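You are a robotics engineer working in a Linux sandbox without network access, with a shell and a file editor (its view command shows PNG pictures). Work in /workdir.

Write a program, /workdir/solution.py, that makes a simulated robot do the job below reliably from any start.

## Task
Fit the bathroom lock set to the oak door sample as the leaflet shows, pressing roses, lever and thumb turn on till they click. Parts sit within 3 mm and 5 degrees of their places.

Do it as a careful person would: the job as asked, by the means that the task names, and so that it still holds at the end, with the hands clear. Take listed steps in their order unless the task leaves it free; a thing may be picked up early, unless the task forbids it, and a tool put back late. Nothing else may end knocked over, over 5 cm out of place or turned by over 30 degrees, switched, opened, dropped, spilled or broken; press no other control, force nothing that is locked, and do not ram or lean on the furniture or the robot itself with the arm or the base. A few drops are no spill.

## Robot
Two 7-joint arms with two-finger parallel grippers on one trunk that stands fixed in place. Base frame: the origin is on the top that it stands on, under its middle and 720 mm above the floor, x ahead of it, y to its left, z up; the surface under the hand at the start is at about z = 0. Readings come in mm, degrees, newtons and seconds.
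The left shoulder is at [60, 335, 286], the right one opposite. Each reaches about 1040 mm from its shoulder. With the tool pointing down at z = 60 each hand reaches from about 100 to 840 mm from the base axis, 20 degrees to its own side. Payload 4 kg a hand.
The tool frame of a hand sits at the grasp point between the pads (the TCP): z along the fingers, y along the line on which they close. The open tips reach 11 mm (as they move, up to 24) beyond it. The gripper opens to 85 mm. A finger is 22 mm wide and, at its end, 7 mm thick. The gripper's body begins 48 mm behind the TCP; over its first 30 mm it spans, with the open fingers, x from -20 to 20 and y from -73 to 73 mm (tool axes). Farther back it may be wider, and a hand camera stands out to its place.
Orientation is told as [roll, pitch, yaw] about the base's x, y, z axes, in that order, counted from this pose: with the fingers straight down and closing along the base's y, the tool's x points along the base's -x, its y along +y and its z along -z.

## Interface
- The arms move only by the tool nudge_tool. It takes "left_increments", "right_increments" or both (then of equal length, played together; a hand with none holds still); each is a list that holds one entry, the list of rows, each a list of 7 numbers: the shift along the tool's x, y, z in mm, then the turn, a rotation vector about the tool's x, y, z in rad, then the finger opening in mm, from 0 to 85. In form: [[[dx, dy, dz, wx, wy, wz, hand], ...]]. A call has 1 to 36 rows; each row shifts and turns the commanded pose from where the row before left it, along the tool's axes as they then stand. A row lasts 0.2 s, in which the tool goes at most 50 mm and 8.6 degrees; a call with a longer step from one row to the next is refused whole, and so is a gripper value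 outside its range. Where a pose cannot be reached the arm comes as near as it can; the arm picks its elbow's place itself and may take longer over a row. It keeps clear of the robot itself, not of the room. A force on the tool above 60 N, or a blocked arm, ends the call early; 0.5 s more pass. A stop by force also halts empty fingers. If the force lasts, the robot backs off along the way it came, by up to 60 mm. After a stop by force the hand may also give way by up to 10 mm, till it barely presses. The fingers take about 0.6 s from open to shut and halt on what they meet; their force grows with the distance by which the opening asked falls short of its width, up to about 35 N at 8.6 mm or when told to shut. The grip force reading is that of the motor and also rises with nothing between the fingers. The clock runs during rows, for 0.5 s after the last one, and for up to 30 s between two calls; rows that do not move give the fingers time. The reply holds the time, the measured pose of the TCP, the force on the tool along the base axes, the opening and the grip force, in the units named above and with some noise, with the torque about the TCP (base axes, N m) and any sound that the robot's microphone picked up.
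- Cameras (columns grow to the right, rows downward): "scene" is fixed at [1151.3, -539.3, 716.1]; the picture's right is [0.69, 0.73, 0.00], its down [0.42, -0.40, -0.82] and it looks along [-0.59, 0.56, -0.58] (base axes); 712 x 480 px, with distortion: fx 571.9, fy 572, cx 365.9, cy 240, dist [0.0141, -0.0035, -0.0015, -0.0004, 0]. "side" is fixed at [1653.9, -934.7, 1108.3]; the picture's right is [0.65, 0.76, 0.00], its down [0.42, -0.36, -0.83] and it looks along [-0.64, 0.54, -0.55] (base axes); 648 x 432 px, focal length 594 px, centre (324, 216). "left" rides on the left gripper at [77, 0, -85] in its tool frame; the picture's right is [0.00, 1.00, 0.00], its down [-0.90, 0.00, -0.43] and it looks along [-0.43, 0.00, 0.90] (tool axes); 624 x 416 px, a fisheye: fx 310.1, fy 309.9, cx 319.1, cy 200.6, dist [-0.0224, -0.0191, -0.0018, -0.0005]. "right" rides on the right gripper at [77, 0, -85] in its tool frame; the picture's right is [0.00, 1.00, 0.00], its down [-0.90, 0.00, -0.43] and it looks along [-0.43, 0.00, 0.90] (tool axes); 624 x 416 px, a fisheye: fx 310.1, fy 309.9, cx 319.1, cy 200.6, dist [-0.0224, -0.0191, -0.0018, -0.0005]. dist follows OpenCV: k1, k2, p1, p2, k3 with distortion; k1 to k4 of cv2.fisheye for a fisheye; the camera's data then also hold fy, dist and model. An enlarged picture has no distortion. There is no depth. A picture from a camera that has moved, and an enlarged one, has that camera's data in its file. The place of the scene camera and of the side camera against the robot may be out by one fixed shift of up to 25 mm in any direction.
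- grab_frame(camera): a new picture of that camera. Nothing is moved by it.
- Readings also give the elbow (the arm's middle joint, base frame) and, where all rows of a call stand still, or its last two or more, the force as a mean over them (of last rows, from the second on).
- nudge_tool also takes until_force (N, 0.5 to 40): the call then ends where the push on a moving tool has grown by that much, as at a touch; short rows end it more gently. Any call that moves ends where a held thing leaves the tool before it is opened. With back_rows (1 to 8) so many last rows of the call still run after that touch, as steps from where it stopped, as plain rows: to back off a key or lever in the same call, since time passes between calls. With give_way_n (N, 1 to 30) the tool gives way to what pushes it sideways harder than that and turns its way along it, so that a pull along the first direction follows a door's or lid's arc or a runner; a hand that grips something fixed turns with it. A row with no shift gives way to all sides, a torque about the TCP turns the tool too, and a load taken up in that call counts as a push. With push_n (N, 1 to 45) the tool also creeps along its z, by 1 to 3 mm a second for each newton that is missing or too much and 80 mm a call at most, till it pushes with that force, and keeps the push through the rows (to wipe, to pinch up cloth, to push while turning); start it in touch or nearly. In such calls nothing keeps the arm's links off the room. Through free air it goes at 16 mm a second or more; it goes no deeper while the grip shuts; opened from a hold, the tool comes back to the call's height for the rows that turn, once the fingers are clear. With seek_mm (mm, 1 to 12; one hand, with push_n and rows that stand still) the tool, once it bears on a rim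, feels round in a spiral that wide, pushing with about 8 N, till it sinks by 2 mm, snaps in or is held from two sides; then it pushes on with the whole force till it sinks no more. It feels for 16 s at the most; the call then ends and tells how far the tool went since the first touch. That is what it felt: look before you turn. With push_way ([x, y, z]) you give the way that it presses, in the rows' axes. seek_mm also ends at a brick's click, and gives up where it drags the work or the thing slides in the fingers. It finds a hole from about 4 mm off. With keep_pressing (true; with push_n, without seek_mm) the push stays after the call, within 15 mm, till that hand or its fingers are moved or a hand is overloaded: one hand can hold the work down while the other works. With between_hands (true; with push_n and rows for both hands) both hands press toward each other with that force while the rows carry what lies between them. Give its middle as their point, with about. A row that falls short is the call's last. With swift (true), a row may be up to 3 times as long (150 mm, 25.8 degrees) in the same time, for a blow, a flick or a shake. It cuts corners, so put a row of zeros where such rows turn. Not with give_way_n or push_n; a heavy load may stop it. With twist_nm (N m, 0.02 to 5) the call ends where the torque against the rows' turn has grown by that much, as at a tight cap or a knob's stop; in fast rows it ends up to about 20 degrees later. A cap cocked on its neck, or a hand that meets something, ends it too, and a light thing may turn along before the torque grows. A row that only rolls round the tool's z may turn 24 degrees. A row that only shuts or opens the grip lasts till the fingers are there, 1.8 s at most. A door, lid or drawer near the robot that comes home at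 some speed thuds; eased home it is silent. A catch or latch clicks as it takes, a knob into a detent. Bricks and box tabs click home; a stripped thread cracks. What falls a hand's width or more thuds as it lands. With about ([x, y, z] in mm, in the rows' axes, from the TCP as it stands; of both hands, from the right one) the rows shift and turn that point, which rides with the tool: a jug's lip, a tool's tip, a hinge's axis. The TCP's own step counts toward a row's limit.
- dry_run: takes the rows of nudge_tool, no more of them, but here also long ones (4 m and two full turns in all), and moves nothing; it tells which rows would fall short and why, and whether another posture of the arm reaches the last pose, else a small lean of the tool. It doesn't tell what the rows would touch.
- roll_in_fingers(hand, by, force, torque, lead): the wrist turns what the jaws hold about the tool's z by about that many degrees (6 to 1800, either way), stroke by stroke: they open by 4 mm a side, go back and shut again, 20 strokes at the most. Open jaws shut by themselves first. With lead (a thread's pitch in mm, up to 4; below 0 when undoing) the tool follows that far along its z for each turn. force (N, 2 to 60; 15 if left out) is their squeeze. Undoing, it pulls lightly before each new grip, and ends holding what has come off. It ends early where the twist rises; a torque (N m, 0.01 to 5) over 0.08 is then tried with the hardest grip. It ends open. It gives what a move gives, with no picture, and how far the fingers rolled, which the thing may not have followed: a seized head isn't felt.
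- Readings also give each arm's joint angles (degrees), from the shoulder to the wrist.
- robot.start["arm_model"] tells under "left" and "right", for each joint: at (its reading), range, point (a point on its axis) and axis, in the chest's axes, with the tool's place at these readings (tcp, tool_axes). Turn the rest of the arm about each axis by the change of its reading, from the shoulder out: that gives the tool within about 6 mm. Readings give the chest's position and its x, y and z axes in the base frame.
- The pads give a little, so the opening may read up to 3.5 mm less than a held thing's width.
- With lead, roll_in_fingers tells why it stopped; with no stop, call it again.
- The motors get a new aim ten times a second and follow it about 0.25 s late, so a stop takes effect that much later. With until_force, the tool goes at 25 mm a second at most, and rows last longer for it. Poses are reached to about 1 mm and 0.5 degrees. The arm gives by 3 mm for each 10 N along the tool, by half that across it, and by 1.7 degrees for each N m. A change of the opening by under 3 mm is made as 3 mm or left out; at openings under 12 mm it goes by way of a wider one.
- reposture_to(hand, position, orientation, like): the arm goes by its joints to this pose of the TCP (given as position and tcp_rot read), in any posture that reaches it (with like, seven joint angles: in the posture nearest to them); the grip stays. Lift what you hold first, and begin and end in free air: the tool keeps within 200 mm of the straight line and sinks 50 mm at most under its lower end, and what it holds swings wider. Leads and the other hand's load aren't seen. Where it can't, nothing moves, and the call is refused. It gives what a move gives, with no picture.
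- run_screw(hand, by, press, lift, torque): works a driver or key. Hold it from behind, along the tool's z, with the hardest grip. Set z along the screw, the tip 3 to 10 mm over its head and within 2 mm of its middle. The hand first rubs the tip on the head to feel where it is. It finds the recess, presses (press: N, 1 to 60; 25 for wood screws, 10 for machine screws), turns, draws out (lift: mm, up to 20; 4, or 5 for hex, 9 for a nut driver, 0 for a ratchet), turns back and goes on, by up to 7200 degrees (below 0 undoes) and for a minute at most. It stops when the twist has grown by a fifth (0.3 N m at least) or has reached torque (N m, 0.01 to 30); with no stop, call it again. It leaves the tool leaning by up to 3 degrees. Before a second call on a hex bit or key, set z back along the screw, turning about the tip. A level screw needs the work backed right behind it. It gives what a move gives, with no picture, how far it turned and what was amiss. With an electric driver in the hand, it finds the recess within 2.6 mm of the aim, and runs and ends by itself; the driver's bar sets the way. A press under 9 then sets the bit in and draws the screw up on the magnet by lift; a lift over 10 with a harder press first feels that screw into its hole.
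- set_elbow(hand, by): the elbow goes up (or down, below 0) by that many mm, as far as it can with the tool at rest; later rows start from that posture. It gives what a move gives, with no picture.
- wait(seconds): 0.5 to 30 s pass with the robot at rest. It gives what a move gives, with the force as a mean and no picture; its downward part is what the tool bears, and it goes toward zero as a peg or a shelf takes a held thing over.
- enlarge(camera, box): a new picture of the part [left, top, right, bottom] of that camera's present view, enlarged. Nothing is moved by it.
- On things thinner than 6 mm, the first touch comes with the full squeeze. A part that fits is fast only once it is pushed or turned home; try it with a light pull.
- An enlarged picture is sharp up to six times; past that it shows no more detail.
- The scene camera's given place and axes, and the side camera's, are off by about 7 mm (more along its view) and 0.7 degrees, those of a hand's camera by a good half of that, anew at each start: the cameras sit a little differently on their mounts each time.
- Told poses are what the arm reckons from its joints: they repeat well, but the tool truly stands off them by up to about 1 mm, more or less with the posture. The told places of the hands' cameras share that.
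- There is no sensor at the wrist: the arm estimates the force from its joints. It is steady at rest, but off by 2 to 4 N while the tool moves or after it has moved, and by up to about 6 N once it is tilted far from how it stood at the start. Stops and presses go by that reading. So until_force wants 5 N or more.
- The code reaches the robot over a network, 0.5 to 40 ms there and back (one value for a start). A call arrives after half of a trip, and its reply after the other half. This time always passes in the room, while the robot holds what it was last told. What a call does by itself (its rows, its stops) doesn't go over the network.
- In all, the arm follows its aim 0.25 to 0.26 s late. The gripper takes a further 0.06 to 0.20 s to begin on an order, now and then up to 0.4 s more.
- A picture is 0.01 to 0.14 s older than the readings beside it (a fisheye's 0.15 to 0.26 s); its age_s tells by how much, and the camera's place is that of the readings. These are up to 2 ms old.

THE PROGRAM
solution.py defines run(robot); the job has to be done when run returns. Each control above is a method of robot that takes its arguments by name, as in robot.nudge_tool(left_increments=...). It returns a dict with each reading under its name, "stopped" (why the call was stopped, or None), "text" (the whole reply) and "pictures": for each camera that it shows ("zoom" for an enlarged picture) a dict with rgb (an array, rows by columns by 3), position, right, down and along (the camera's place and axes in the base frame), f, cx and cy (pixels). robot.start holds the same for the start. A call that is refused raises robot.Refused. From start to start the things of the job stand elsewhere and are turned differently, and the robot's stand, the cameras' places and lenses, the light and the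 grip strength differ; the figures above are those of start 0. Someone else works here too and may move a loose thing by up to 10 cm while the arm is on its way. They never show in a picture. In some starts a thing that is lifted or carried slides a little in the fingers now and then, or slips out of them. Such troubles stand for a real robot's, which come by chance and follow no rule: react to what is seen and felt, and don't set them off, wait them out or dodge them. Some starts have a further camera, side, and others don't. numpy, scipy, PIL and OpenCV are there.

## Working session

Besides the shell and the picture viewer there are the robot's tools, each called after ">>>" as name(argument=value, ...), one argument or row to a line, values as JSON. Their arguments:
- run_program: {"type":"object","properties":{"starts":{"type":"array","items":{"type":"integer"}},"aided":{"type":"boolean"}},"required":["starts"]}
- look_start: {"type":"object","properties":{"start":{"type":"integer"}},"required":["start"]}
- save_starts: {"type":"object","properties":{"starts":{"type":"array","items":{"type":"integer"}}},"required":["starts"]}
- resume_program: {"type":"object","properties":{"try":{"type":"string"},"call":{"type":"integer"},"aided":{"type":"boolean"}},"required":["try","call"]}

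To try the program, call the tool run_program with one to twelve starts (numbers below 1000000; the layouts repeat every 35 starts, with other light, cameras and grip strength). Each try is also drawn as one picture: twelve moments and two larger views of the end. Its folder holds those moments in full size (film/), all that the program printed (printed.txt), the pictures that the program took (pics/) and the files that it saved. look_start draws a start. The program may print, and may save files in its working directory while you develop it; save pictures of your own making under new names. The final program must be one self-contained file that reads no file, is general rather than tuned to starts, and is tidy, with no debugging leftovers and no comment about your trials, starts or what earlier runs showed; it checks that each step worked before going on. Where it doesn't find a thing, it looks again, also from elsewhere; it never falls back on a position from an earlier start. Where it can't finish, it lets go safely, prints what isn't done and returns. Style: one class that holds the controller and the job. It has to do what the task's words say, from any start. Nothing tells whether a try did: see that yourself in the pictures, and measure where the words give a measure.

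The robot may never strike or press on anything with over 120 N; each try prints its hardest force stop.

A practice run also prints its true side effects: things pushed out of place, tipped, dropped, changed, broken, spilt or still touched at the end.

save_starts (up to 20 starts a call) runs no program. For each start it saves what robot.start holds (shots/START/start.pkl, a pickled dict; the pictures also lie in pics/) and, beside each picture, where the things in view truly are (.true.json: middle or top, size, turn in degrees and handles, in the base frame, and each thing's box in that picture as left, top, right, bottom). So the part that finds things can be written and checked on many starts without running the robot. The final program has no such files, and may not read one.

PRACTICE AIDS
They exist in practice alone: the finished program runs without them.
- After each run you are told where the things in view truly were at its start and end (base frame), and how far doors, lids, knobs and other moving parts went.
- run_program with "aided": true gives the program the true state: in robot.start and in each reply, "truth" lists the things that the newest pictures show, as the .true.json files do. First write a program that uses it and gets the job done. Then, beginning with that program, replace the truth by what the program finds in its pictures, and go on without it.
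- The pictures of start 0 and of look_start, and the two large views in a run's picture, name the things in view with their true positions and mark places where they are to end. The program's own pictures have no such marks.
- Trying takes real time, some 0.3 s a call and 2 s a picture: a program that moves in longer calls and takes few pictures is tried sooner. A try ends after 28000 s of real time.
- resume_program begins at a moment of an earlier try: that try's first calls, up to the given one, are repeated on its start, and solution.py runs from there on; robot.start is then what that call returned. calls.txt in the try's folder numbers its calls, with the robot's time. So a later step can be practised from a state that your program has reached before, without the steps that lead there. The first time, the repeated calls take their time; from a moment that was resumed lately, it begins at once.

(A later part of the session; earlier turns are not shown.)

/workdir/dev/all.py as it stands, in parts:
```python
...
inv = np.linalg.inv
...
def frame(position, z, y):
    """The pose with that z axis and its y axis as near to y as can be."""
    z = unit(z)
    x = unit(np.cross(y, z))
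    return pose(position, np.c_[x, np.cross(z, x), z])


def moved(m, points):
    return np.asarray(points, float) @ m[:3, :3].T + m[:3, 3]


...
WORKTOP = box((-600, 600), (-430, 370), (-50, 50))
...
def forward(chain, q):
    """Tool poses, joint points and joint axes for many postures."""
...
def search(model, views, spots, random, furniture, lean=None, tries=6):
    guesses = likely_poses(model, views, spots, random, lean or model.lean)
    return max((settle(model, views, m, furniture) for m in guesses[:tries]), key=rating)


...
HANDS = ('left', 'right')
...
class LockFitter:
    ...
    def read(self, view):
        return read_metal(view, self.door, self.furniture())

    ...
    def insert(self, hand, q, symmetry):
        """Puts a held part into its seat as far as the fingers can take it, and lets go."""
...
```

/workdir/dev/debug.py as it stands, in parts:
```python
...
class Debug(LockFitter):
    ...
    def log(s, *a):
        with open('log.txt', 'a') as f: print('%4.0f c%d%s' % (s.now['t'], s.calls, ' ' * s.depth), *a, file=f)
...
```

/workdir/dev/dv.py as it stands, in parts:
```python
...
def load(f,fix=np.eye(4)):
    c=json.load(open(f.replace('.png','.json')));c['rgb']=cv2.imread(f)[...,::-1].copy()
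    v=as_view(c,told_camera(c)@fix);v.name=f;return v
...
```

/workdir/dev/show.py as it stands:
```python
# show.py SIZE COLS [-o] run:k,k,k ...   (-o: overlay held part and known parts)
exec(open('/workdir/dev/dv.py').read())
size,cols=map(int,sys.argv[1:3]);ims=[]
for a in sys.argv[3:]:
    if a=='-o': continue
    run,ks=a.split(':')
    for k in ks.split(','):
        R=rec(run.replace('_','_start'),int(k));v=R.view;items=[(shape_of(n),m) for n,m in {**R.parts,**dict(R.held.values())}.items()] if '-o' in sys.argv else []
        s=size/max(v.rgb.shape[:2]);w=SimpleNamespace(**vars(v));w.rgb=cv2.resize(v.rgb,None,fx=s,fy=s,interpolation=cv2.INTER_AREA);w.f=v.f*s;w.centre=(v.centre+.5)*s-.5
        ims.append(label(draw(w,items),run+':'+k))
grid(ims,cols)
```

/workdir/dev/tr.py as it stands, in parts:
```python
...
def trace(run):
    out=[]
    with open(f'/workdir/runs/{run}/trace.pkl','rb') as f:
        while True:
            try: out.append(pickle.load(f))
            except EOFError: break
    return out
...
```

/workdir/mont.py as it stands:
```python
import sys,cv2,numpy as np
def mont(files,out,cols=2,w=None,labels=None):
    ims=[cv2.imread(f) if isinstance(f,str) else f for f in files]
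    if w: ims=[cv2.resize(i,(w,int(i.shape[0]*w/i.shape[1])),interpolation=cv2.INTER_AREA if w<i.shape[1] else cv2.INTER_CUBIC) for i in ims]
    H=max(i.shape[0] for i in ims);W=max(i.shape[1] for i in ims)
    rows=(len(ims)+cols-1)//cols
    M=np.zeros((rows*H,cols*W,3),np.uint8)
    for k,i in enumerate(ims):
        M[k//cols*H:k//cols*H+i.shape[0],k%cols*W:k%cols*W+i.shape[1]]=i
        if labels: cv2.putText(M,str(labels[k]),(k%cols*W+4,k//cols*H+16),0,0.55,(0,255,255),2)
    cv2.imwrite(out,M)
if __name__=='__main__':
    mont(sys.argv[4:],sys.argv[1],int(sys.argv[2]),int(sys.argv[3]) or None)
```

>>> run_program(
  starts=[98,110,105,106,107,108,109,111,112,113,114,115],
)

```text
start 98: the program ran to its end; ended at 898 s after 461 calls; force stops 0; side effects: none; picture: runs/051_start98/film.png
truly, at the start (base frame, mm): tubular latch middle [317.0, -67.0, 11.0], turned -154.0 degrees; thick spindle middle [155.0, 115.0, 46.0], turned 0.0 degrees; tubular bolt middle [204.0, -55.0, 10.0], turned 39.0 degrees; thin spindle middle [155.0, 50.0, 42.0], turned 0.0 degrees; door rose middle [450.0, 3.0, 9.0], turned -74.0 degrees; door rose middle [745.0, -122.0, 9.0], turned 68.0 degrees; lever handle middle [479.0, 4.0, 10.0], turned 163.0 degrees; thumb turn middle [836.0, 167.0, 13.0], turned 89.0 degrees
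truly, at the end (base frame, mm): tubular latch middle [435.0, 81.0, 44.0], turned 0.0 degrees; thick spindle middle [435.0, 107.0, 52.0], turned 0.0 degrees; tubular bolt middle [520.0, 86.0, 44.0], turned 0.0 degrees; thin spindle middle [520.0, 107.0, 48.0], turned 90.0 degrees; door rose middle [520.0, 107.0, 66.0], turned -179.0 degrees; door rose middle [435.0, 107.0, 66.0], turned 0.0 degrees; lever handle middle [435.0, 159.0, 95.0], turned 0.0 degrees; thumb turn middle [520.0, 107.0, 87.0], turned -180.0 degrees; step ladder middle [480.0, 650.0, 175.0], turned 90.0 degrees
The lock set is fitted.

start 110: the program ran to its end; ended at 1201 s after 571 calls; force stops 0; side effects: none; picture: runs/051_start110/film.png
truly, at the start (base frame, mm): tubular latch middle [404.0, 269.0, 11.0], turned 110.0 degrees; thick spindle middle [315.0, 445.0, 46.0], turned -90.0 degrees; tubular bolt middle [372.0, 391.0, 13.0], turned -107.0 degrees; thin spindle middle [250.0, 445.0, 42.0], turned -90.0 degrees; door rose middle [267.0, -272.0, 9.0], turned 56.0 degrees; door rose middle [102.0, 72.0, 9.0], turned 45.0 degrees; lever handle middle [233.0, 155.0, 12.0], turned 5.0 degrees; thumb turn middle [405.0, 2.0, 10.0], turned 35.0 degrees; lock set leaflet middle [503.0, -256.0, 133.0], turned -88.0 degrees
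truly, at the end (base frame, mm): tubular latch middle [281.0, 165.0, 44.0], turned -90.0 degrees; thick spindle middle [307.0, 165.0, 52.0], turned -180.0 degrees; tubular bolt middle [286.0, 80.0, 44.0], turned -90.0 degrees; thin spindle middle [307.0, 80.0, 48.0], turned -90.0 degrees; door rose middle [307.0, 165.0, 66.0], turned -90.0 degrees; door rose middle [307.0, 80.0, 66.0], turned -90.0 degrees; lever handle middle [359.0, 165.0, 95.0], turned -90.0 degrees; thumb turn middle [307.0, 80.0, 87.0], turned 90.0 degrees; lock set leaflet middle [503.0, -256.0, 133.0], turned -88.0 degrees
bolt: the bolt has slipped out of the fingers
The lock set is fitted.

start 105: the program ran to its end; ended at 957 s after 476 calls; force stops 0; side effects: none; picture: runs/051_start105/film.png
truly, at the start (base frame, mm): tubular latch middle [304.0, -29.0, 11.0], turned 103.0 degrees; thick spindle middle [105.0, 115.0, 46.0], turned 0.0 degrees; tubular bolt middle [168.0, -47.0, 10.0], turned 21.0 degrees; thin spindle middle [105.0, 50.0, 42.0], turned 0.0 degrees; door rose middle [780.0, -72.0, 9.0], turned 76.0 degrees; door rose middle [635.0, 165.0, 10.0], turned -174.0 degrees; lever handle middle [724.0, 96.0, 24.0], turned 8.0 degrees; thumb turn middle [488.0, -36.0, 10.0], turned 153.0 degrees; step ladder middle [430.0, 650.0, 175.0], turned 90.0 degrees
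truly, at the end (base frame, mm): tubular latch middle [385.0, 81.0, 44.0], turned 0.0 degrees; thick spindle middle [385.0, 107.0, 52.0], turned -90.0 degrees; tubular bolt middle [470.0, 86.0, 44.0], turned 0.0 degrees; thin spindle middle [470.0, 107.0, 48.0], turned -90.0 degrees; door rose middle [385.0, 107.0, 66.0], turned 0.0 degrees; door rose middle [470.0, 107.0, 66.0], turned -180.0 degrees; lever handle middle [385.0, 159.0, 95.0], turned 0.0 degrees; thumb turn middle [470.0, 107.0, 87.0], turned -180.0 degrees; step ladder middle [430.0, 650.0, 175.0], turned 90.0 degrees
The lock set is fitted.

start 106: the program ran to its end; ended at 965 s after 482 calls; force stops 0; side effects: none; picture: runs/051_start106/film.png
truly, at the start (base frame, mm): tubular latch middle [417.0, -88.0, 11.0], turned 147.0 degrees; thick spindle middle [155.0, 115.0, 46.0], turned 0.0 degrees; tubular bolt middle [225.0, -121.0, 10.0], turned -108.0 degrees; thin spindle middle [155.0, 50.0, 42.0], turned 0.0 degrees; door rose middle [540.0, -60.0, 9.0], turned 18.0 degrees; door rose middle [675.0, 120.0, 14.0], turned 0.0 degrees; lever handle middle [803.0, -2.0, 23.0], turned -89.0 degrees; thumb turn middle [683.0, -42.0, 10.0], turned -45.0 degrees
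truly, at the end (base frame, mm): tubular latch middle [435.0, 81.0, 44.0], turned 0.0 degrees; thick spindle middle [435.0, 107.0, 52.0], turned 0.0 degrees; tubular bolt middle [520.0, 86.0, 44.0], turned 0.0 degrees; thin spindle middle [520.0, 107.0, 48.0], turned 90.0 degrees; door rose middle [435.0, 107.0, 66.0], turned 0.0 degrees; door rose middle [520.0, 107.0, 66.0], turned 0.0 degrees; lever handle middle [435.0, 159.0, 95.0], turned 0.0 degrees; thumb turn middle [520.0, 107.0, 87.0], turned 0.0 degrees; step ladder middle [480.0, 650.0, 175.0], turned 90.0 degrees
latch: the latch has slipped out of the fingers
The lock set is fitted.

start 107: the program ran to its end; ended at 909 s after 471 calls; force stops 0; side effects: none; picture: runs/051_start107/film.png
truly, at the start (base frame, mm): tubular latch middle [291.0, -149.0, 11.0], turned 27.0 degrees; thick spindle middle [155.0, 115.0, 46.0], turned 0.0 degrees; tubular bolt middle [311.0, 96.0, 20.0], turned 94.0 degrees; thin spindle middle [155.0, 50.0, 42.0], turned 0.0 degrees; door rose middle [541.0, 23.0, 9.0], turned -160.0 degrees; door rose middle [583.0, -162.0, 9.0], turned -67.0 degrees; lever handle middle [901.0, 42.0, 10.0], turned 73.0 degrees; thumb turn middle [617.0, -57.0, 10.0], turned -161.0 degrees
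truly, at the end (base frame, mm): tubular latch middle [435.0, 81.0, 44.0], turned 0.0 degrees; thick spindle middle [435.0, 107.0, 52.0], turned 0.0 degrees; tubular bolt middle [520.0, 86.0, 44.0], turned 0.0 degrees; thin spindle middle [520.0, 107.0, 48.0], turned 90.0 degrees; door rose middle [520.0, 107.0, 66.0], turned 179.0 degrees; door rose middle [435.0, 107.0, 66.0], turned 0.0 degrees; lever handle middle [435.0, 159.0, 95.0], turned 0.0 degrees; thumb turn middle [520.0, 107.0, 87.0], turned -180.0 degrees; step ladder middle [480.0, 650.0, 175.0], turned 90.0 degrees
The lock set is fitted.

start 108: the program ran to its end; ended at 959 s after 482 calls; force stops 0; side effects: none; picture: runs/051_start108/film.png
truly, at the start (base frame, mm): tubular latch middle [118.0, -37.0, 11.0], turned 87.0 degrees; thick spindle middle [105.0, 115.0, 46.0], turned 0.0 degrees; tubular bolt middle [235.0, 153.0, 13.0], turned 0.0 degrees; thin spindle middle [105.0, 50.0, 42.0], turned 0.0 degrees; door rose middle [442.0, 211.0, 9.0], turned 151.0 degrees; door rose middle [463.0, -100.0, 9.0], turned 89.0 degrees; lever handle middle [826.0, 125.0, 18.0], turned -76.0 degrees; thumb turn middle [639.0, 105.0, 24.0], turned 116.0 degrees; step ladder middle [430.0, 650.0, 175.0], turned 90.0 degrees; lock set leaflet middle [780.0, 307.0, 133.0], turned 0.0 degrees
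truly, at the end (base frame, mm): tubular latch middle [385.0, 81.0, 44.0], turned 0.0 degrees; thick spindle middle [385.0, 107.0, 52.0], turned -90.0 degrees; tubular bolt middle [470.0, 86.0, 44.0], turned 0.0 degrees; thin spindle middle [470.0, 107.0, 48.0], turned -90.0 degrees; door rose middle [470.0, 107.0, 66.0], turned 180.0 degrees; door rose middle [385.0, 107.0, 66.0], turned 0.0 degrees; lever handle middle [385.0, 159.0, 95.0], turned 0.0 degrees; thumb turn middle [470.0, 107.0, 87.0], turned -180.0 degrees; step ladder middle [430.0, 650.0, 175.0], turned 90.0 degrees
The lock set is fitted.

start 109: the program ran to its end; ended at 1169 s after 582 calls; force stops 0; side effects: none; picture: runs/051_start109/film.png
truly, at the start (base frame, mm): tubular latch middle [551.0, -27.0, 11.0], turned 128.0 degrees; thick spindle middle [155.0, 115.0, 46.0], turned 0.0 degrees; tubular bolt middle [416.0, -46.0, 10.0], turned 7.0 degrees; thin spindle middle [155.0, 50.0, 42.0], turned 0.0 degrees; door rose middle [675.0, 35.0, 14.0], turned 0.0 degrees; door rose middle [718.0, -113.0, 9.0], turned -101.0 degrees; lever handle middle [833.0, 32.0, 21.0], turned -11.0 degrees; thumb turn middle [689.0, 103.0, 24.0], turned -70.0 degrees; step ladder middle [480.0, 650.0, 175.0], turned 90.0 degrees
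truly, at the end (base frame, mm): tubular latch middle [435.0, 81.0, 44.0], turned 0.0 degrees; thick spindle middle [435.0, 107.0, 52.0], turned 0.0 degrees; tubular bolt middle [520.0, 86.0, 44.0], turned 0.0 degrees; thin spindle middle [520.0, 107.0, 48.0], turned 90.0 degrees; door rose middle [520.0, 107.0, 66.0], turned -180.0 degrees; door rose middle [435.0, 107.0, 66.0], turned -180.0 degrees; lever handle middle [435.0, 159.0, 95.0], turned 0.0 degrees; thumb turn middle [520.0, 107.0, 87.0], turned 180.0 degrees; step ladder middle [480.0, 650.0, 175.0], turned 90.0 degrees
thick spindle: the thick spindle has slipped out of the fingers
first rose: the first rose has slipped out of the fingers
first rose: it has shifted in the fingers
first rose: it has shifted in the fingers
The lock set is fitted.

start 111: the program ran to its end; ended at 948 s after 479 calls; force stops 0; side effects: none; picture: runs/051_start111/film.png
truly, at the start (base frame, mm): tubular latch middle [251.0, -41.0, 11.0], turned -48.0 degrees; thick spindle middle [105.0, 115.0, 46.0], turned 0.0 degrees; tubular bolt middle [270.0, 146.0, 14.0], turned 15.0 degrees; thin spindle middle [105.0, 50.0, 42.0], turned 0.0 degrees; door rose middle [364.0, 210.0, 9.0], turned -20.0 degrees; door rose middle [637.0, -129.0, 9.0], turned 2.0 degrees; lever handle middle [671.0, 44.0, 24.0], turned -106.0 degrees; thumb turn middle [495.0, -45.0, 10.0], turned -21.0 degrees; step ladder middle [430.0, 650.0, 175.0], turned 90.0 degrees; lock set leaflet middle [755.0, 285.0, 133.0], turned -2.0 degrees
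truly, at the end (base frame, mm): tubular latch middle [385.0, 81.0, 44.0], turned 0.0 degrees; thick spindle middle [385.0, 107.0, 52.0], turned -90.0 degrees; tubular bolt middle [470.0, 86.0, 44.0], turned 0.0 degrees; thin spindle middle [470.0, 107.0, 48.0], turned -90.0 degrees; door rose middle [470.0, 107.0, 66.0], turned 0.0 degrees; door rose middle [385.0, 107.0, 66.0], turned 0.0 degrees; lever handle middle [385.0, 159.0, 95.0], turned 0.0 degrees; thumb turn middle [470.0, 107.0, 87.0], turned -180.0 degrees; step ladder middle [430.0, 650.0, 175.0], turned 90.0 degrees
first rose: it has shifted in the fingers
The lock set is fitted.

start 112: the program ran to its end; ended at 2064 s after 965 calls; force stops 0; side effects: ds bolt on the floor; picture: runs/051_start112/film.png
truly, at the start (base frame, mm): tubular latch middle [303.0, 62.0, 22.0], turned 105.0 degrees; thick spindle middle [155.0, 115.0, 46.0], turned 0.0 degrees; tubular bolt middle [168.0, 171.0, 13.0], turned -82.0 degrees; thin spindle middle [155.0, 50.0, 42.0], turned 0.0 degrees; door rose middle [494.0, -13.0, 9.0], turned -103.0 degrees; door rose middle [423.0, -117.0, 9.0], turned -140.0 degrees; lever handle middle [849.0, 142.0, 17.0], turned 59.0 degrees; thumb turn middle [689.0, -66.0, 10.0], turned -87.0 degrees; step ladder middle [480.0, 650.0, 175.0], turned 90.0 degrees
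truly, at the end (base frame, mm): tubular latch middle [435.0, 81.0, 44.0], turned 0.0 degrees; thick spindle middle [155.0, 115.0, 46.0], turned 0.0 degrees; tubular bolt middle [578.0, 686.0, -704.0], turned -97.0 degrees; thin spindle middle [155.0, 50.0, 42.0], turned 0.0 degrees; door rose middle [494.0, -13.0, 9.0], turned -103.0 degrees; door rose middle [423.0, -117.0, 9.0], turned -140.0 degrees; lever handle middle [849.0, 142.0, 17.0], turned 59.0 degrees; thumb turn middle [689.0, -66.0, 10.0], turned -87.0 degrees; step ladder middle [480.0, 650.0, 175.0], turned 90.0 degrees
bolt: the bolt has slipped out of the fingers
bolt: it is nowhere to be seen
bolt: it is nowhere to be seen
bolt: it is nowhere to be seen
bolt: it is nowhere to be seen
bolt: it is nowhere to be seen
bolt: it is nowhere to be seen
bolt: it is nowhere to be seen
bolt: it is nowhere to be seen
bolt: it is nowhere to be seen
bolt: it is nowhere to be seen
bolt: it is nowhere to be seen
The bolt could not be fitted.
Not fitted: bolt, thick spindle, thin spindle, first rose, second rose, lever, thumb turn

start 113: the program ran to its end; ended at 985 s after 493 calls; force stops 0; side effects: none; picture: runs/051_start113/film.png
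truly, at the start (base frame, mm): tubular latch middle [357.0, -54.0, 11.0], turned -92.0 degrees; thick spindle middle [155.0, 115.0, 46.0], turned 0.0 degrees; tubular bolt middle [282.0, 286.0, 10.0], turned 93.0 degrees; thin spindle middle [155.0, 50.0, 42.0], turned 0.0 degrees; door rose middle [500.0, -36.0, 9.0], turned 81.0 degrees; door rose middle [680.0, -138.0, 9.0], turned 110.0 degrees; lever handle middle [847.0, 62.0, 14.0], turned -12.0 degrees; thumb turn middle [663.0, 46.0, 24.0], turned -160.0 degrees; step ladder middle [480.0, 650.0, 175.0], turned 90.0 degrees
truly, at the end (base frame, mm): tubular latch middle [435.0, 81.0, 44.0], turned 0.0 degrees; thick spindle middle [435.0, 107.0, 52.0], turned 0.0 degrees; tubular bolt middle [520.0, 86.0, 44.0], turned 0.0 degrees; thin spindle middle [520.0, 107.0, 48.0], turned 90.0 degrees; door rose middle [435.0, 107.0, 66.0], turned 0.0 degrees; door rose middle [520.0, 107.0, 66.0], turned -180.0 degrees; lever handle middle [435.0, 159.0, 95.0], turned 0.0 degrees; thumb turn middle [520.0, 107.0, 87.0], turned 180.0 degrees
second rose: the fingers did not get it
The lock set is fitted.

start 114: the program ran to its end; ended at 959 s after 469 calls; force stops 0; side effects: none; picture: runs/051_start114/film.png
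truly, at the start (base frame, mm): tubular latch middle [108.0, -54.0, 11.0], turned 31.0 degrees; thick spindle middle [155.0, 115.0, 46.0], turned 0.0 degrees; tubular bolt middle [505.0, -23.0, 10.0], turned -171.0 degrees; thin spindle middle [155.0, 50.0, 42.0], turned 0.0 degrees; door rose middle [602.0, -148.0, 9.0], turned 157.0 degrees; door rose middle [587.0, -51.0, 9.0], turned -122.0 degrees; lever handle middle [798.0, 120.0, 17.0], turned 88.0 degrees; thumb turn middle [678.0, 101.0, 24.0], turned 139.0 degrees
truly, at the end (base frame, mm): tubular latch middle [435.0, 81.0, 44.0], turned 0.0 degrees; thick spindle middle [435.0, 107.0, 52.0], turned -90.0 degrees; tubular bolt middle [520.0, 86.0, 44.0], turned 0.0 degrees; thin spindle middle [520.0, 107.0, 48.0], turned 90.0 degrees; door rose middle [435.0, 107.0, 66.0], turned -179.0 degrees; door rose middle [520.0, 107.0, 66.0], turned 0.0 degrees; lever handle middle [435.0, 159.0, 95.0], turned 0.0 degrees; thumb turn middle [520.0, 107.0, 87.0], turned -180.0 degrees; step ladder middle [480.0, 650.0, 175.0], turned 90.0 degrees
The lock set is fitted.

start 115: the program ran to its end; ended at 1137 s after 551 calls; force stops 0; side effects: none; picture: runs/051_start115/film.png
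truly, at the start (base frame, mm): tubular latch middle [551.0, -64.0, 11.0], turned -75.0 degrees; thick spindle middle [155.0, 115.0, 46.0], turned 0.0 degrees; tubular bolt middle [298.0, 210.0, 10.0], turned 92.0 degrees; thin spindle middle [155.0, 50.0, 42.0], turned 0.0 degrees; door rose middle [653.0, -112.0, 9.0], turned 174.0 degrees; door rose middle [436.0, -36.0, 9.0], turned -46.0 degrees; lever handle middle [829.0, -92.0, 10.0], turned -78.0 degrees; thumb turn middle [739.0, 96.0, 24.0], turned 118.0 degrees; step ladder middle [480.0, 650.0, 175.0], turned 90.0 degrees
truly, at the end (base frame, mm): tubular latch middle [435.0, 81.0, 44.0], turned 0.0 degrees; thick spindle middle [435.0, 107.0, 52.0], turned -90.0 degrees; tubular bolt middle [520.0, 85.0, 44.0], turned 0.0 degrees; thin spindle middle [520.0, 107.0, 48.0], turned -180.0 degrees; door rose middle [520.0, 107.0, 66.0], turned 180.0 degrees; door rose middle [435.0, 107.0, 66.0], turned 0.0 degrees; lever handle middle [435.0, 159.0, 95.0], turned 0.0 degrees; thumb turn middle [520.0, 107.0, 87.0], turned -177.0 degrees; step ladder middle [480.0, 650.0, 175.0], turned 90.0 degrees
latch: the latch has slipped out of the fingers
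thin spindle: the thin spindle has slipped out of the fingers
thin spindle: it is no longer where it was
second rose: the second rose has slipped out of the fingers
The lock set is fitted.
```

```bash
cd /workdir; export OMP_NUM_THREADS=1 OPENBLAS_NUM_THREADS=1; grep -v 'feel\|slide_in' runs/051_start112/log.txt | cut -c1-200 | head -32; cat dev/tr.py; echo; grep -v 'feel\|slide_in' runs/043_start75/log.txt | cut -c1-200 | grep -B8 -A3 LOST | head -40
```

```text
  34 c18  calibrate right v1-4 0.60
  68 c33  calibrate left v5-8 0.58
  84 c38  find_stand  v10-10 m0.49 [849.4 310.8] 0.1 scene True
 113 c59  survey  v11-17 thick s[-325.   65.   46.] thin sp[-325.    0.   42.] bolt[-313.  120.   13.] first r[ -59. -166.    8.] second [ 13. -64.  13.] latch[-178.   12.   23.] lever[367.  90.  21.]
 113 c59 get_bearings  v0-17 door [479.5  49.5   0.8] 0.2 scene True leaflet True
 147 c65  locate latch v18-19 sc0.78  
 147 c65  plan_pick latch  left cost 0.2 lean 8 w20 open 38 fits True
 158 c72   grip left latch  gap 19.9
 160 c73  pick latch v20-20 m0.56
 174 c82    check_load left  sup 223/397 228/376 change [ 1.3  0.4 -0.4 -0.1  0.5 -0.2] gap 19.9 
 182 c87    check_load left  sup 224/394 231/371 change [-0.   0.4  0.2 -0.   0.  -0. ] gap 19.9 
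 188 c88   align left latch v21-24 
 193 c91  insert left v21-24 
 214 c101  push latch  left -0.1
 214 c101 fit_part latch v18-24 
 225 c108  locate bolt v25-26 sc0.87  
 225 c108  plan_pick bolt  right cost 5.9 lean 17 w20 open 38 fits True
 251 c119   grip right bolt  gap 19.9
 253 c120  pick bolt v27-27 m0.15
 260 c122   REFUSED reposture_to was refused: it found no way there; nothing moved right [ 63.3  37.7  15.3  87.4 106.3 -23.4 -75.6] [  52.6   42.9   10.3   78.2   55.6   23.2 -102.7] [  0.5 -19.9   0
 260 c122   REFUSED reposture_to was refused: it found no way there; nothing moved right [ 63.3  37.7  15.3  87.4 106.3 -23.4 -75.6] [ 57.9  40.3  12.8  82.8  80.9  -0.1 -89.1] [  0.5 -19.9   0.3 104.
 261 c123     > LOST reposture_to None the bolt has slipped out of the fingers
 261 c123  !! insert right the bolt has slipped out of the fingers
 264 c124    > reposture_to thud, thud | None
 413 c198   fill_gaps  v45-49 
 475 c225  survey  v28-57 thick s[-325.   65.   46.] thin sp[-325.    0.   42.] first r[ -58. -165.    8.] second [ 13. -64.  11.] thumb t[ 208. -116.   11.] lever[370.  90.  17.] ERR ? ? ? ? ? ?
 482 c231   in_seat bolt  shown 0.37
 482 c231  examine bolt v58-59 False
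 565 c270   fill_gaps  v67-71 
 565 c270  survey  v60-71 thick s[-325.   65.   46.] thin sp[-325.    0.   42.] first r[ -59. -166.    8.] second [ 14. -63.  11.] lever[369.  90.  18.] thumb t[ 207. -116.    7.] ERR ? ? ? ? ? ?
 579 c277   in_seat bolt  shown 0.46
 579 c277  examine bolt v72-73 False
import pickle,sys,numpy as np
np.set_printoptions(suppress=True,precision=1,linewidth=250)
def trace(run):
    out=[]
    with open(f'/workdir/runs/{run}/trace.pkl','rb') as f:
        while True:
            try: out.append(pickle.load(f))
            except EOFError: break
    return out
if __name__=='__main__':
    run,hand,a,b=sys.argv[1],sys.argv[2],int(sys.argv[3]),int(sys.argv[4])
    for e in trace(run):
        if a<=e['c']<=b and hand+'_position' in e['r']:
            r=e['r'];k=e['k']
            who=k.get('hand') or ('left' if 'left_increments' in k else 'right' if 'right_increments' in k else '')
            print(e['c'],e['control'][:6],who[:1],'%.0f'%r['t'],np.array(r[hand+'_position']),np.array(r[hand+'_tcp_rot']),'gap',r[hand+'_finger_gap'],'gf',r[hand+'_grasp_force'],'F',np.array(r[hand+'_contact_force']),r.get('heard') or '',str(r.get('stopped') or '')[-50:])

 256 c120    check_load right  sup 87/401 178/308 change [-0.3  0.1 -0.1 -0.   0.1 -0. ] gap 20.0 
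 262 c121   align right latch v25-28 
 268 c124  insert right v25-28 
 286 c133  push latch  left 0.5
 286 c133 fit_part latch v17-28 
 298 c141  locate bolt v29-30 sc0.84  
 298 c141  plan_pick bolt  left cost 1.3 lean 9 w20 open 38 fits True
 317 c148   grip left bolt  gap 20.0
 319 c149     > LOST nudge_tool None the bolt has slipped out of the fingers
 319 c149  !! pick bolt the bolt has slipped out of the fingers
 330 c156  !! locate bolt it is no longer where it was
 405 c185  survey  v34-42 thick s[-325.   65.   46.] thin sp[-325.    0.   42.] bolt[-333.  125.   19.] first r[  48. -148.    8.] second [393.  17.  11.] thumb t[116. 155.   8.] lever[ -87. -371.   1
 418 c192  locate bolt v43-44 sc0.89  
 418 c192  plan_pick bolt  left cost 1.8 lean 11 w16 open 34 fits False
 433 c199   grip left bolt  gap 15.9
 435 c200  pick bolt v45-45 m0.63
 439 c202     > LOST reposture_to thud the bolt has slipped out of the fingers
 439 c202  !! hand_over left the bolt has slipped out of the fingers
 442 c203    > reposture_to thud, thud, thud | None
 531 c242  survey  v46-56 thick s[-325.   65.   46.] thin sp[-325.    0.   42.] first r[393.  17.  10.] second [  49. -147.   10.] thumb t[118. 156.   9.] lever[ -87. -370.   21.] ERR ? ? ? ? ? ?
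```

```bash
cd /workdir; export OMP_NUM_THREADS=1 OPENBLAS_NUM_THREADS=1; python3 dev/tr.py 051_start112 right 109 126; python3 - <<'E'
import sys;sys.path.insert(0,'/workdir/dev')
exec(open('/workdir/dev/dv.py').read())
from tr import trace
for e in trace('051_start112'):
    if 109<=e['c']<=125 and e['control']=='reposture_to': print(e['c'],e['k']['hand'],np.round(e['k']['position']),np.round(e['k']['like']),np.round(e['r']['right_joint angles']),e['r']['t'])
E
ls runs/051_start112 runs/051_start112/film; python3 dev/show.py 330 3 -o 051_112:25,26,27
```

```text
109 repost l 232 [ 228.2 -328.8  404.5] [   0.1   -0.1 -169.8] gap 85.3 gf 0.0 F [ 0.1 -0.3 -0.7]  
110 repost r 237 [ 712.7 -243.3  493. ] [  62.5   30.8 -114.5] gap 85.3 gf 0.0 F [-1.  -0.5 -2. ]  
111 repost r 239 [698.1  86.3 398.1] [ 63.2  17.8 -66.3] gap 85.3 gf 0.0 F [-1.9 -1.6 -1.7]  
112 repost r 242 [466.3 212.8 160.8] [ 26.5   8.8 -34.1] gap 85.3 gf 0.2 F [-0.3 -1.5 -1.2]  
113 repost r 244 [177.1 185.9 128.9] [-7.8 15.2  6. ] gap 85.3 gf 0.1 F [ 0.5  0.2 -0.5]  
114 wait  245 [177.5 186.1 128.8] [-7.7 15.2  5.9] gap 85.3 gf 0.0 F [ 0.5  0.2 -0.4]  
116 nudge_ r 247 [177.5 186.1 128.9] [-7.7 15.2  5.9] gap 37.6 gf 0.1 F [ 0.5  0.2 -0.4]  
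117 nudge_ r 248 [161.9 174.4  66.4] [-8.1 14.9  5.8] gap 37.6 gf 0.1 F [-0.8 -0.4 -0.5]  
118 nudge_ r 250 [153.6 168.8  32.7] [-8.1 14.9  5.8] gap 37.6 gf 0.1 F [-0.1  0.   0.4]  
119 nudge_ r 251 [154.2 169.7  32.6] [-7.7 15.2  5.9] gap 19.9 gf 41.5 F [ 0.   0.2 -0.3]  
120 nudge_ r 253 [154.  169.  132.4] [-7.9 14.8  5.9] gap 19.9 gf 41.9 F [ 0.3  0.2 -1.7]  
121 repost r 258 [531.  321.4 192.4] [ 27.7  39.5 -76.7] gap 19.9 gf 41.5 F [-0.9 -1.5 -2.1]  
122 repost r 260 [431.7 308.4 238.2] [ 25.4  43.  -72.5] gap 19.9 gf 41.9 F [ 0.1 -1.2 -2.2]  
124 repost r 264 [ 640.8 -237.9  441.4] [-18.3  51.5 142. ] gap 0.0 gf 33.6 F [-0.8 -0.5 -1.9] thud, thud 
125 repost r 268 [ 228.5 -328.7  404.7] [ 0.2  0.  98.8] gap 0.0 gf 33.7 F [ 0.4 -0.2 -1.2]  
126 repost l 271 [ 228.9 -328.8  404.7] [ 0.2  0.1 98.8] gap 0.0 gf 33.2 F [ 0.3 -0.2 -1.3]  
109 left [229. 329. 405.] [  0. -20.   0. 104.   0.  96.  90.] [  0. -20.   0. 104.   0.  96.  10.] 231.8
110 right [ 713. -243.  494.] [ 34.  13.  19.  93.  62.  25. -18.] [ 34.  13.  18.  93.  62.  25. -18.] 237.0
111 right [698.  87. 399.] [ 51.  29.  27.  87.  93. -11. -32.] [ 50.  29.  26.  87.  95. -10. -33.] 239.4
112 right [467. 213. 161.] [ 68.  45.  37.  82. 123. -47. -46.] [ 68.  45.  37.  82. 124. -46. -46.] 242.0
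113 right [178. 186. 129.] [ 82.  50.  23.  68. 154. -81. -50.] [ 83.  50.  24.  68. 153. -82. -49.] 244.4
121 right [531. 321. 192.] [ 65.  50.  30.  74. 105. -29. -82.] [ 66.  50.  30.  74. 104. -29. -82.] 258.3
122 right [432. 309. 238.] [ 63.  38.  15.  87. 107. -23. -76.] [ 63.  38.  15.  87. 106. -23. -76.] 259.6
124 right [ 641. -238.  441.] [ 31.   9.   7.  95.  49.  40. -81.] [ 32.   9.   9.  95.  48.  40. -81.] 264.5
125 right [ 229. -329.  404.] [  0. -20.   0. 104.   0.  96. -81.] [ -1. -20.  -1. 104.  -0.  96. -81.] 268.0
runs/051_start112:
calls.txt
film
film.png
log.txt
pics
printed.txt
solution.py
state101.pkl
state120.pkl
state59.pkl
state73.pkl
trace.pkl
views

runs/051_start112/film:
00_0s.png
01_55s.png
02_101s.png
03_202s.png
04_279s.png
05_448s.png
06_638s.png
07_977s.png
08_1166s.png
09_1449s.png
10_1718s.png
11_2064s.png
```

View /workdir/v/a.png

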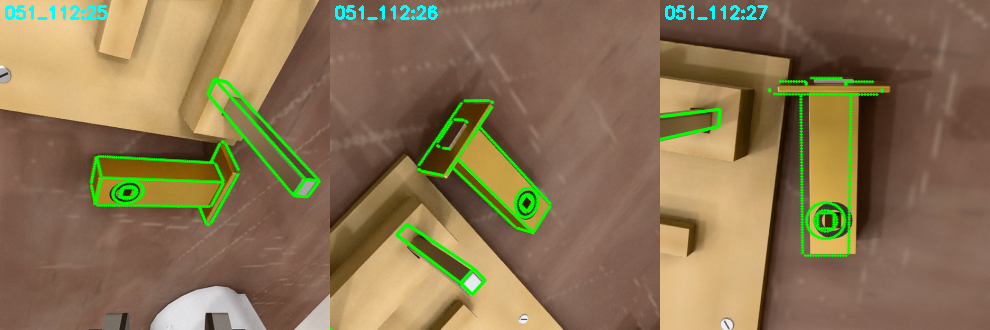

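```bash
cd /workdir; cat src/25_kin.py; cat dev/sim.py
```

```text
# ---------------------------------------------------------------- arm kinematics (degrees)

def arm_chain(model, chest):
    axes = unit(model['axis'])
    cross = np.array([np.cross(np.eye(3), a) for a in axes])
    low, high = np.array(model['range']).T
    tool_axes = Rotation.from_matrix(np.array(model['tool_axes']).T).as_matrix()
    return SimpleNamespace(zero=np.array(model['at']), axes=axes, points=np.add(model['point'], chest), cross=cross,
                           square=cross @ cross, low=low, high=high, tool=pose(np.add(model['tcp'], chest), tool_axes))


def forward(chain, q):
    """Tool poses, joint points and joint axes for many postures."""
    angle = np.radians(q - chain.zero)[:, :, None, None]
    turns = np.eye(3) + np.sin(angle) * chain.cross + (1 - np.cos(angle)) * chain.square
    m = np.tile(np.eye(4), (len(q), 1, 1))
    points, axes = np.empty((2, len(q), 7, 3))
    for i in range(7):
        points[:, i] = m[:, :3, :3] @ chain.points[i] + m[:, :3, 3]
        axes[:, i] = m[:, :3, :3] @ chain.axes[i]
        m[:, :3, :3] = m[:, :3, :3] @ turns[:, i]
        m[:, :3, 3] = points[:, i] - m[:, :3, :3] @ chain.points[i]
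    return m @ chain.tool, points, axes


def limit_room(chain, q):
    return np.minimum(q - chain.low, chain.high - q)


def inverse(chain, goals, q, rounds=30, comfort=True):
    """Postures that reach the goals from the seeds q, and which of them got there.
    With comfort, the spare freedom lifts the elbow and keeps the joints off their ends."""
    q = np.array(q, float)
    for k in range(rounds + 1):
        tool, points, axes = forward(chain, q)
        spin = Rotation.from_matrix(goals[..., :3, :3] @ tool[:, :3, :3].transpose(0, 2, 1))
        error = np.c_[(goals[..., :3, 3] - tool[:, :3, 3]) / 300, spin.as_rotvec()]
        if k == rounds:
            return q, (norm(error, axis=1) < 0.004) & (limit_room(chain, q).min(1) > 3)
        jt = np.concatenate([np.cross(axes, tool[:, None, :3, 3] - points) / 300, axes], 2)
        wish = np.zeros_like(q)
        if comfort and 4 < k < rounds - 5:
            inward = np.sign(chain.low + chain.high - 2 * q)
            wish = 0.45 * inward * np.clip(1 - limit_room(chain, q) / 35, 0, 1.2) ** 2
            wish[:, :3] += np.cross(axes[:, :3], points[:, 3:4] - points[:, :3])[:, :, 2] / 900
        j = jt.transpose(0, 2, 1)
        step = wish + (jt @ np.linalg.solve(j @ jt + 5e-4 * np.eye(6), error[..., None] - j @ wish[..., None]))[..., 0]
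        q += np.degrees(step / np.maximum(1, np.abs(step).max(1, keepdims=True) / 0.6))
        q[:, 3] = np.maximum(q[:, 3], 6)
        if comfort:
            q = (q + 180) % 360 - 180


def seeds(chain, goals, now):
    """For each goal: the present posture, and elbow-up ones with the wrist bent either way."""
    wrist = goals[:, :3, 3] - 310 * goals[:, :3, 2] - chain.points[0]
    heading = np.degrees(np.arctan2(wrist[:, 1], wrist[:, 0])) * chain.axes[0, 2]
    found = [np.tile(now, (len(goals), 1))]
    for swing, bend in ((0, 60), (0, -60), (35, 60), (-35, 60)):
        found.append(np.tile([0.0, 25, swing, 95, 0, bend, 0], (len(goals), 1)))
        found[-1][:, 0] = heading - 0.7 * swing * chain.axes[0, 2] * chain.axes[2, 2] / abs(chain.axes[2, 2])
    return np.stack(found, 1)


def strain(chain, q):
    """How awkward postures are: joints near their ends, a stretched arm, a low or swung elbow."""
    _, points, _ = forward(chain, q)
    shoulder, elbow, wrist = points[:, 1], points[:, 3], points[:, 5]
    flat = np.abs(unit(np.cross(elbow - shoulder, wrist - shoulder))[:, 2])
    ends = (np.clip(1 - limit_room(chain, q) / 28, 0, 1) ** 2).sum(1)
    return 5 * ends + 1.5 * flat ** 2 + np.clip((330 - elbow[:, 2]) / 60, 0, None) + (np.abs(q[:, 4]) > 130)


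def spine(points, axes):
    """The middle line of an arm from its foot to its wrist; at each bend the two links lie side by side."""
    nodes = [points[:, 0] * (1, 1, 0), points[:, 0]]
    for joint, offset in ((1, 34), (3, 38), (5, 26)):
        nodes += [points[:, joint] + k * offset * axes[:, joint] for k in (1, -1)] + [points[:, joint + 1]]
    return np.stack(nodes, 1)


def arm_balls(points, axes):
    """Centres and radii of balls that cover upper arm, forearm and wrist."""
    nodes = spine(points, axes)
    places = np.concatenate([link + np.arange(1, count + 1) / count for link, count in enumerate((5, 5, 2, 5, 3, 1, 3), 3)])
    weights = np.maximum(1 - np.abs(places[:, None] - np.arange(len(SPINE_RADII))), 0)
    return weights @ nodes, weights @ SPINE_RADII


def between(a, b, step=45.0, degrees=8.0):
    """Poses on the straight way from a (left out) to b."""
    spin = untwist(inv(a) @ b)[3:]
    way = b[:3, 3] - a[:3, 3]
    count = int(max(1, np.ceil(norm(way) / step), np.ceil(norm(spin) / degrees)))
    return [pose(way * k / count) @ a @ twist(np.r_[0, 0, 0, spin * k / count]) for k in range(1, count + 1)]


def follow(chain, q, start, goal):
    """The postures in which straight moves from the start poses leave the arm, and which can be made."""
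    count = len(between(start[0], goal[0], 30))
    spin = Rotation.from_matrix(goal[:, :3, :3] @ start[:, :3, :3].swapaxes(1, 2)).as_rotvec()
    good = np.ones(len(q), bool)
    for share in np.arange(1, count + 1) / count:
        step = start + share * (goal - start)
        step[:, :3, :3] = Rotation.from_rotvec(share * spin).as_matrix() @ start[:, :3, :3]
        q, reached = inverse(chain, step, q, 3, False)
        good &= reached
    return q, good
exec(open('/workdir/dev/dv.py').read());exec(open('dev/fake.py').read())
import traceback
real_fit_pose,real_fit=fit_pose,fit
def fit_pose(model,views,guess,*a,**k): return guess,.5
def fit(model,views,place,spread,*a,**k):
    if len(spread)==1:
        g=place(np.zeros(1),views[0]);fit.n=getattr(fit,'n',0)+1
        return np.zeros(1),(.6 if fit.n%36==fit.pick else .1)
    return np.zeros(len(spread)),.5
def onto_lugs(views,rose): return rose@turn(Z,40),.5
class Dry(LockFitter):
    def photo(s,c,p,r): 
        s.call('wait',seconds=.5);return SimpleNamespace(screens=[],camera=s.camera_pose(c),slack=1)
    def read(s,v): return v
    def anchored(s,v,p): return v
    def face(s,h,p,d,l,**k):
        LockFitter.face(s,h,p,d,l,**k)
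        if 'along' in k: LOG.append('w%.1f'%abs(unit(p-s.camera_pose(h)[:3,3])@k['along']))
    def get_bearings(s): s.margin=22
    def check_load(s,h,views=None): pass
    def locate(s,n):
        s.parts[n]=bedded(shape_of(n),s.parts[n],s.furniture()+[TABLE])
        s.close_views(moved(s.parts[n],shape_of(n).middle),60,[n])
    def holds(s,h,w): return True
    def grip(s,h,n,part,g):
        LockFitter.grip(s,h,n,part,g);s.robot.r[h+'_finger_gap']=g.width;s.now=s.robot.r;s.openings[h]=g.width
    def press(s,h,goal,way,forces):
        if not s.loads[h] or not s.loads[h].name.endswith('rose'): s.sounds.append('snap')
    def probe(s,h,goal,near=2.):
        LockFitter.probe(s,h,goal,near);return 7. if near==9 else 0.
    def short_of(s,h,goal,way): return max(0.,LockFitter.short_of(s,h,goal,way))
    def swing(s,h,q,goal=None):
        if s.loads[h]:
            T=forward(s.chains[h],np.linspace(s.joints(h),q,11))[0];LOG.append('<%.1f>'%s.peril(h,T).max())
        LockFitter.swing(s,h,q,goal)
    def survey(s): raise Setback('survey')
    def recover(s,n):
        raise Setback('stop')
def wrap(n):
    f=getattr(Dry,n)
    def g(s,*a,**k):
        t=time.time();t0=s.now['t']
        try: r=f(s,*a,**k)
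        except Setback as e: LOG.append('%s!(%s)'%(n,e));raise
        if n=='plan_pick': LOG.append('| %s:'%a[0][:7]+('NONE' if r is None else ' %s c%.1f/%.1f lean%.0f'%(r.hand[0],r.cost,getattr(r,'total',0),np.degrees(np.arccos(-r.tool[2,2]))))+' %.0fs'%(time.time()-t))
        elif n in('insert','find_lugs'): pass
        elif n!='pick': LOG.append('%s[%.0f,%.0fs]'%(n,s.now['t']-t0,time.time()-t))
        return r
    setattr(Dry,n,g)
for n in('plan_pick','pick','hand_over','find_lugs','put_down','insert','clear_away','push'): wrap(n)
def layout(st):
    door,leaflet,P=pickle.load(open(f'dev/lay{st}.pkl','rb'));return door,leaflet,P
if __name__=='__main__':
  for st in map(int,sys.argv[1:]):
    s=Dry(Fake(st));s.door,s.leaflet,s.parts=layout(st);LOG=[];t=time.time();fit.pick=1+st*7%35;fit.n=0
    try: s.work()
    except Exception: traceback.print_exc()
    print(st,'T=%.0f cpu=%.0f'%(s.now['t'],time.time()-t),' '.join(LOG),flush=True)
```

```bash
cd /workdir; export OMP_NUM_THREADS=1 OPENBLAS_NUM_THREADS=1; cat > dev/t62.py <<'E'
# exposure of carried parts to the table's edge, from traces
import sys;sys.path.insert(0,'/workdir/dev')
exec(open('/workdir/dev/dv.py').read())
from tr import trace
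import re
rows=[];slips=[]
for d in sorted(glob.glob('/workdir/runs/0[345][01378]_start*')):
    run=d.split('/')[-1]
    if not os.path.exists(d+'/trace.pkl') or run[:3] not in sys.argv[1:]: continue
    S=pickle.load(open(sorted(glob.glob(d+'/state*.pkl'))[0],'rb'));door,chains=S['door'],S['chains']
    T=trace(run);T=[e for e in T if 'left_position' in e['r']]
    lost={int(m[1]) for l in open(d+'/log.txt') if (m:=re.search(r' c(\d+) +> LOST',l))}
    for a,b in zip(T,T[1:]):
        for h in HANDS:
            r=a['r']
            if r[h+'_grasp_force']>22 and r[h+'_finger_gap']>3:
                dt=b['r']['t']-r['t'];qa,qb=np.array(r[h+'_joint angles']),np.array(b['r'][h+'_joint angles'])
                if b['c']-a['c']>1 and a['c']+1 in lost:
                    slips.append((run,a['c'],moved(inv(door),r[h+'_position']).round()));continue
                P=moved(inv(door),forward(chains[h],np.linspace(qa,qb,9))[0][:,:3,3])
                ins=(WORKTOP.half-np.abs(P-WORKTOP.frame[:3,3]))[:,:2].min(1)
                for p,i in zip(P,ins): rows.append((run,b['c'],h,b['control'],min(dt,12)/9,i,p[2],*p[:2]))
A=np.array([r[4:] for r in rows]);n=len({r[0] for r in rows});print('runs',n,'carry s/run',A[:,0].sum()/n,'slips',len(slips))
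print('share of time by inside (rows) and height (cols)')
ib=[-999,100,150,200,250,300,999];hb=[0,100,180,260,340,999]
print(hb);H=np.histogram2d(A[:,1],A[:,2],[ib,hb],weights=A[:,0])[0]/A[:,0].sum()*100
for i,h in zip(ib[1:],H): print('<%d'%i,h.round(1))
import collections
bad=collections.defaultdict(float)
for r in rows:
    if r[5]<110+0.35*r[6] and r[6]>120: bad[r[0]]+=r[4]
print({k:round(v,1) for k,v in sorted(bad.items(),key=lambda kv:-kv[1])})
for s in slips: print(*s,end=' | ')
E
python3 dev/t62.py 043 050 051
```

```text
runs 36 carry s/run 452.3166666666667 slips 45
share of time by inside (rows) and height (cols)
[0, 100, 180, 260, 340, 999]
<100 [0.  0.1 0.  0.  0. ]
<150 [0.1 0.1 0.  0.  0. ]
<200 [0.3 0.3 0.1 0.6 0. ]
<250 [0.6 1.4 0.9 1.5 0.1]
<300 [0.7 3.4 3.4 1.1 0. ]
<999 [17.9 46.  17.9  3.4  0.2]
{'043_start63': 112.3, '043_start66': 41.3, '043_start64': 22.4, '051_start112': 4.8, '051_start110': 3.6, '051_start113': 1.0, '043_start67': 1.0, '050_start93': 1.0, '050_start102': 0.6, '050_start110': 0.6}
043_start57 327 [ 50. 205.  31.] | 043_start57 448 [266.  28.  48.] | 043_start61 443 [268. -97.  35.] | 043_start62 111 [-42. -64.  30.] | 043_start62 457 [250. -97.  28.] | 043_start63 390 [-117. -220.  299.] | 043_start63 538 [ -12. -241.   29.] | 043_start64 255 [ 253. -182.  113.] | 043_start64 300 [-131. -188.  299.] | 043_start64 490 [273.  47.  44.] | 043_start64 505 [258.  57.  43.] | 043_start64 525 [259.  53. 142.] | 043_start64 564 [ 396. -210.  129.] | 043_start64 624 [  13. -219.  129.] | 043_start66 478 [312. -57. 177.] | 043_start69 70 [-262.  154.   30.] | 043_start69 88 [-244.  179.   31.] | 043_start69 193 [-326.   65.  198.] | 043_start69 298 [-325.    0.   88.] | 043_start69 314 [-325.    1.   89.] | 043_start69 331 [-325.   -1.  189.]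 | 043_start69 467 [ -21. -231.  221.] | 043_start75 148 [-277.  108.   34.] | 043_start75 201 [-339.  155.  127.] | 050_start101 116 [-195.   77.   25.] | 050_start101 252 [-326.    1.  189.] | 050_start101 288 [-231.  -63.   25.] | 050_start101 536 [248.  20. 141.] | 050_start102 72 [-151.  230.   31.] | 050_start102 89 [-162.  241.   30.] | 050_start102 352 [-44.  58. 196.] | 050_start110 466 [-72. -73.  31.] | 050_start93 116 [-230.  167.  131.] | 050_start93 272 [-325.   -1.  189.] | 050_start95 134 [ 40. -66. 117.] | 050_start95 265 [-325.    0.  188.] | 050_start95 425 [410.  -6. 125.] | 050_start98 146 [ 20. -38.  34.] | 051_start106 73 [ -57. -127.   30.] | 051_start109 161 [-325.   65.  197.] | 051_start110 179 [ 40. -67.  62.] | 051_start112 122 [-47. 259. 238.] | 051_start115 73 [  58. -118.   30.] | 051_start115 223 [-325.    1.   89.] | 051_start115 371 [ 172. -161.   31.] | 
```

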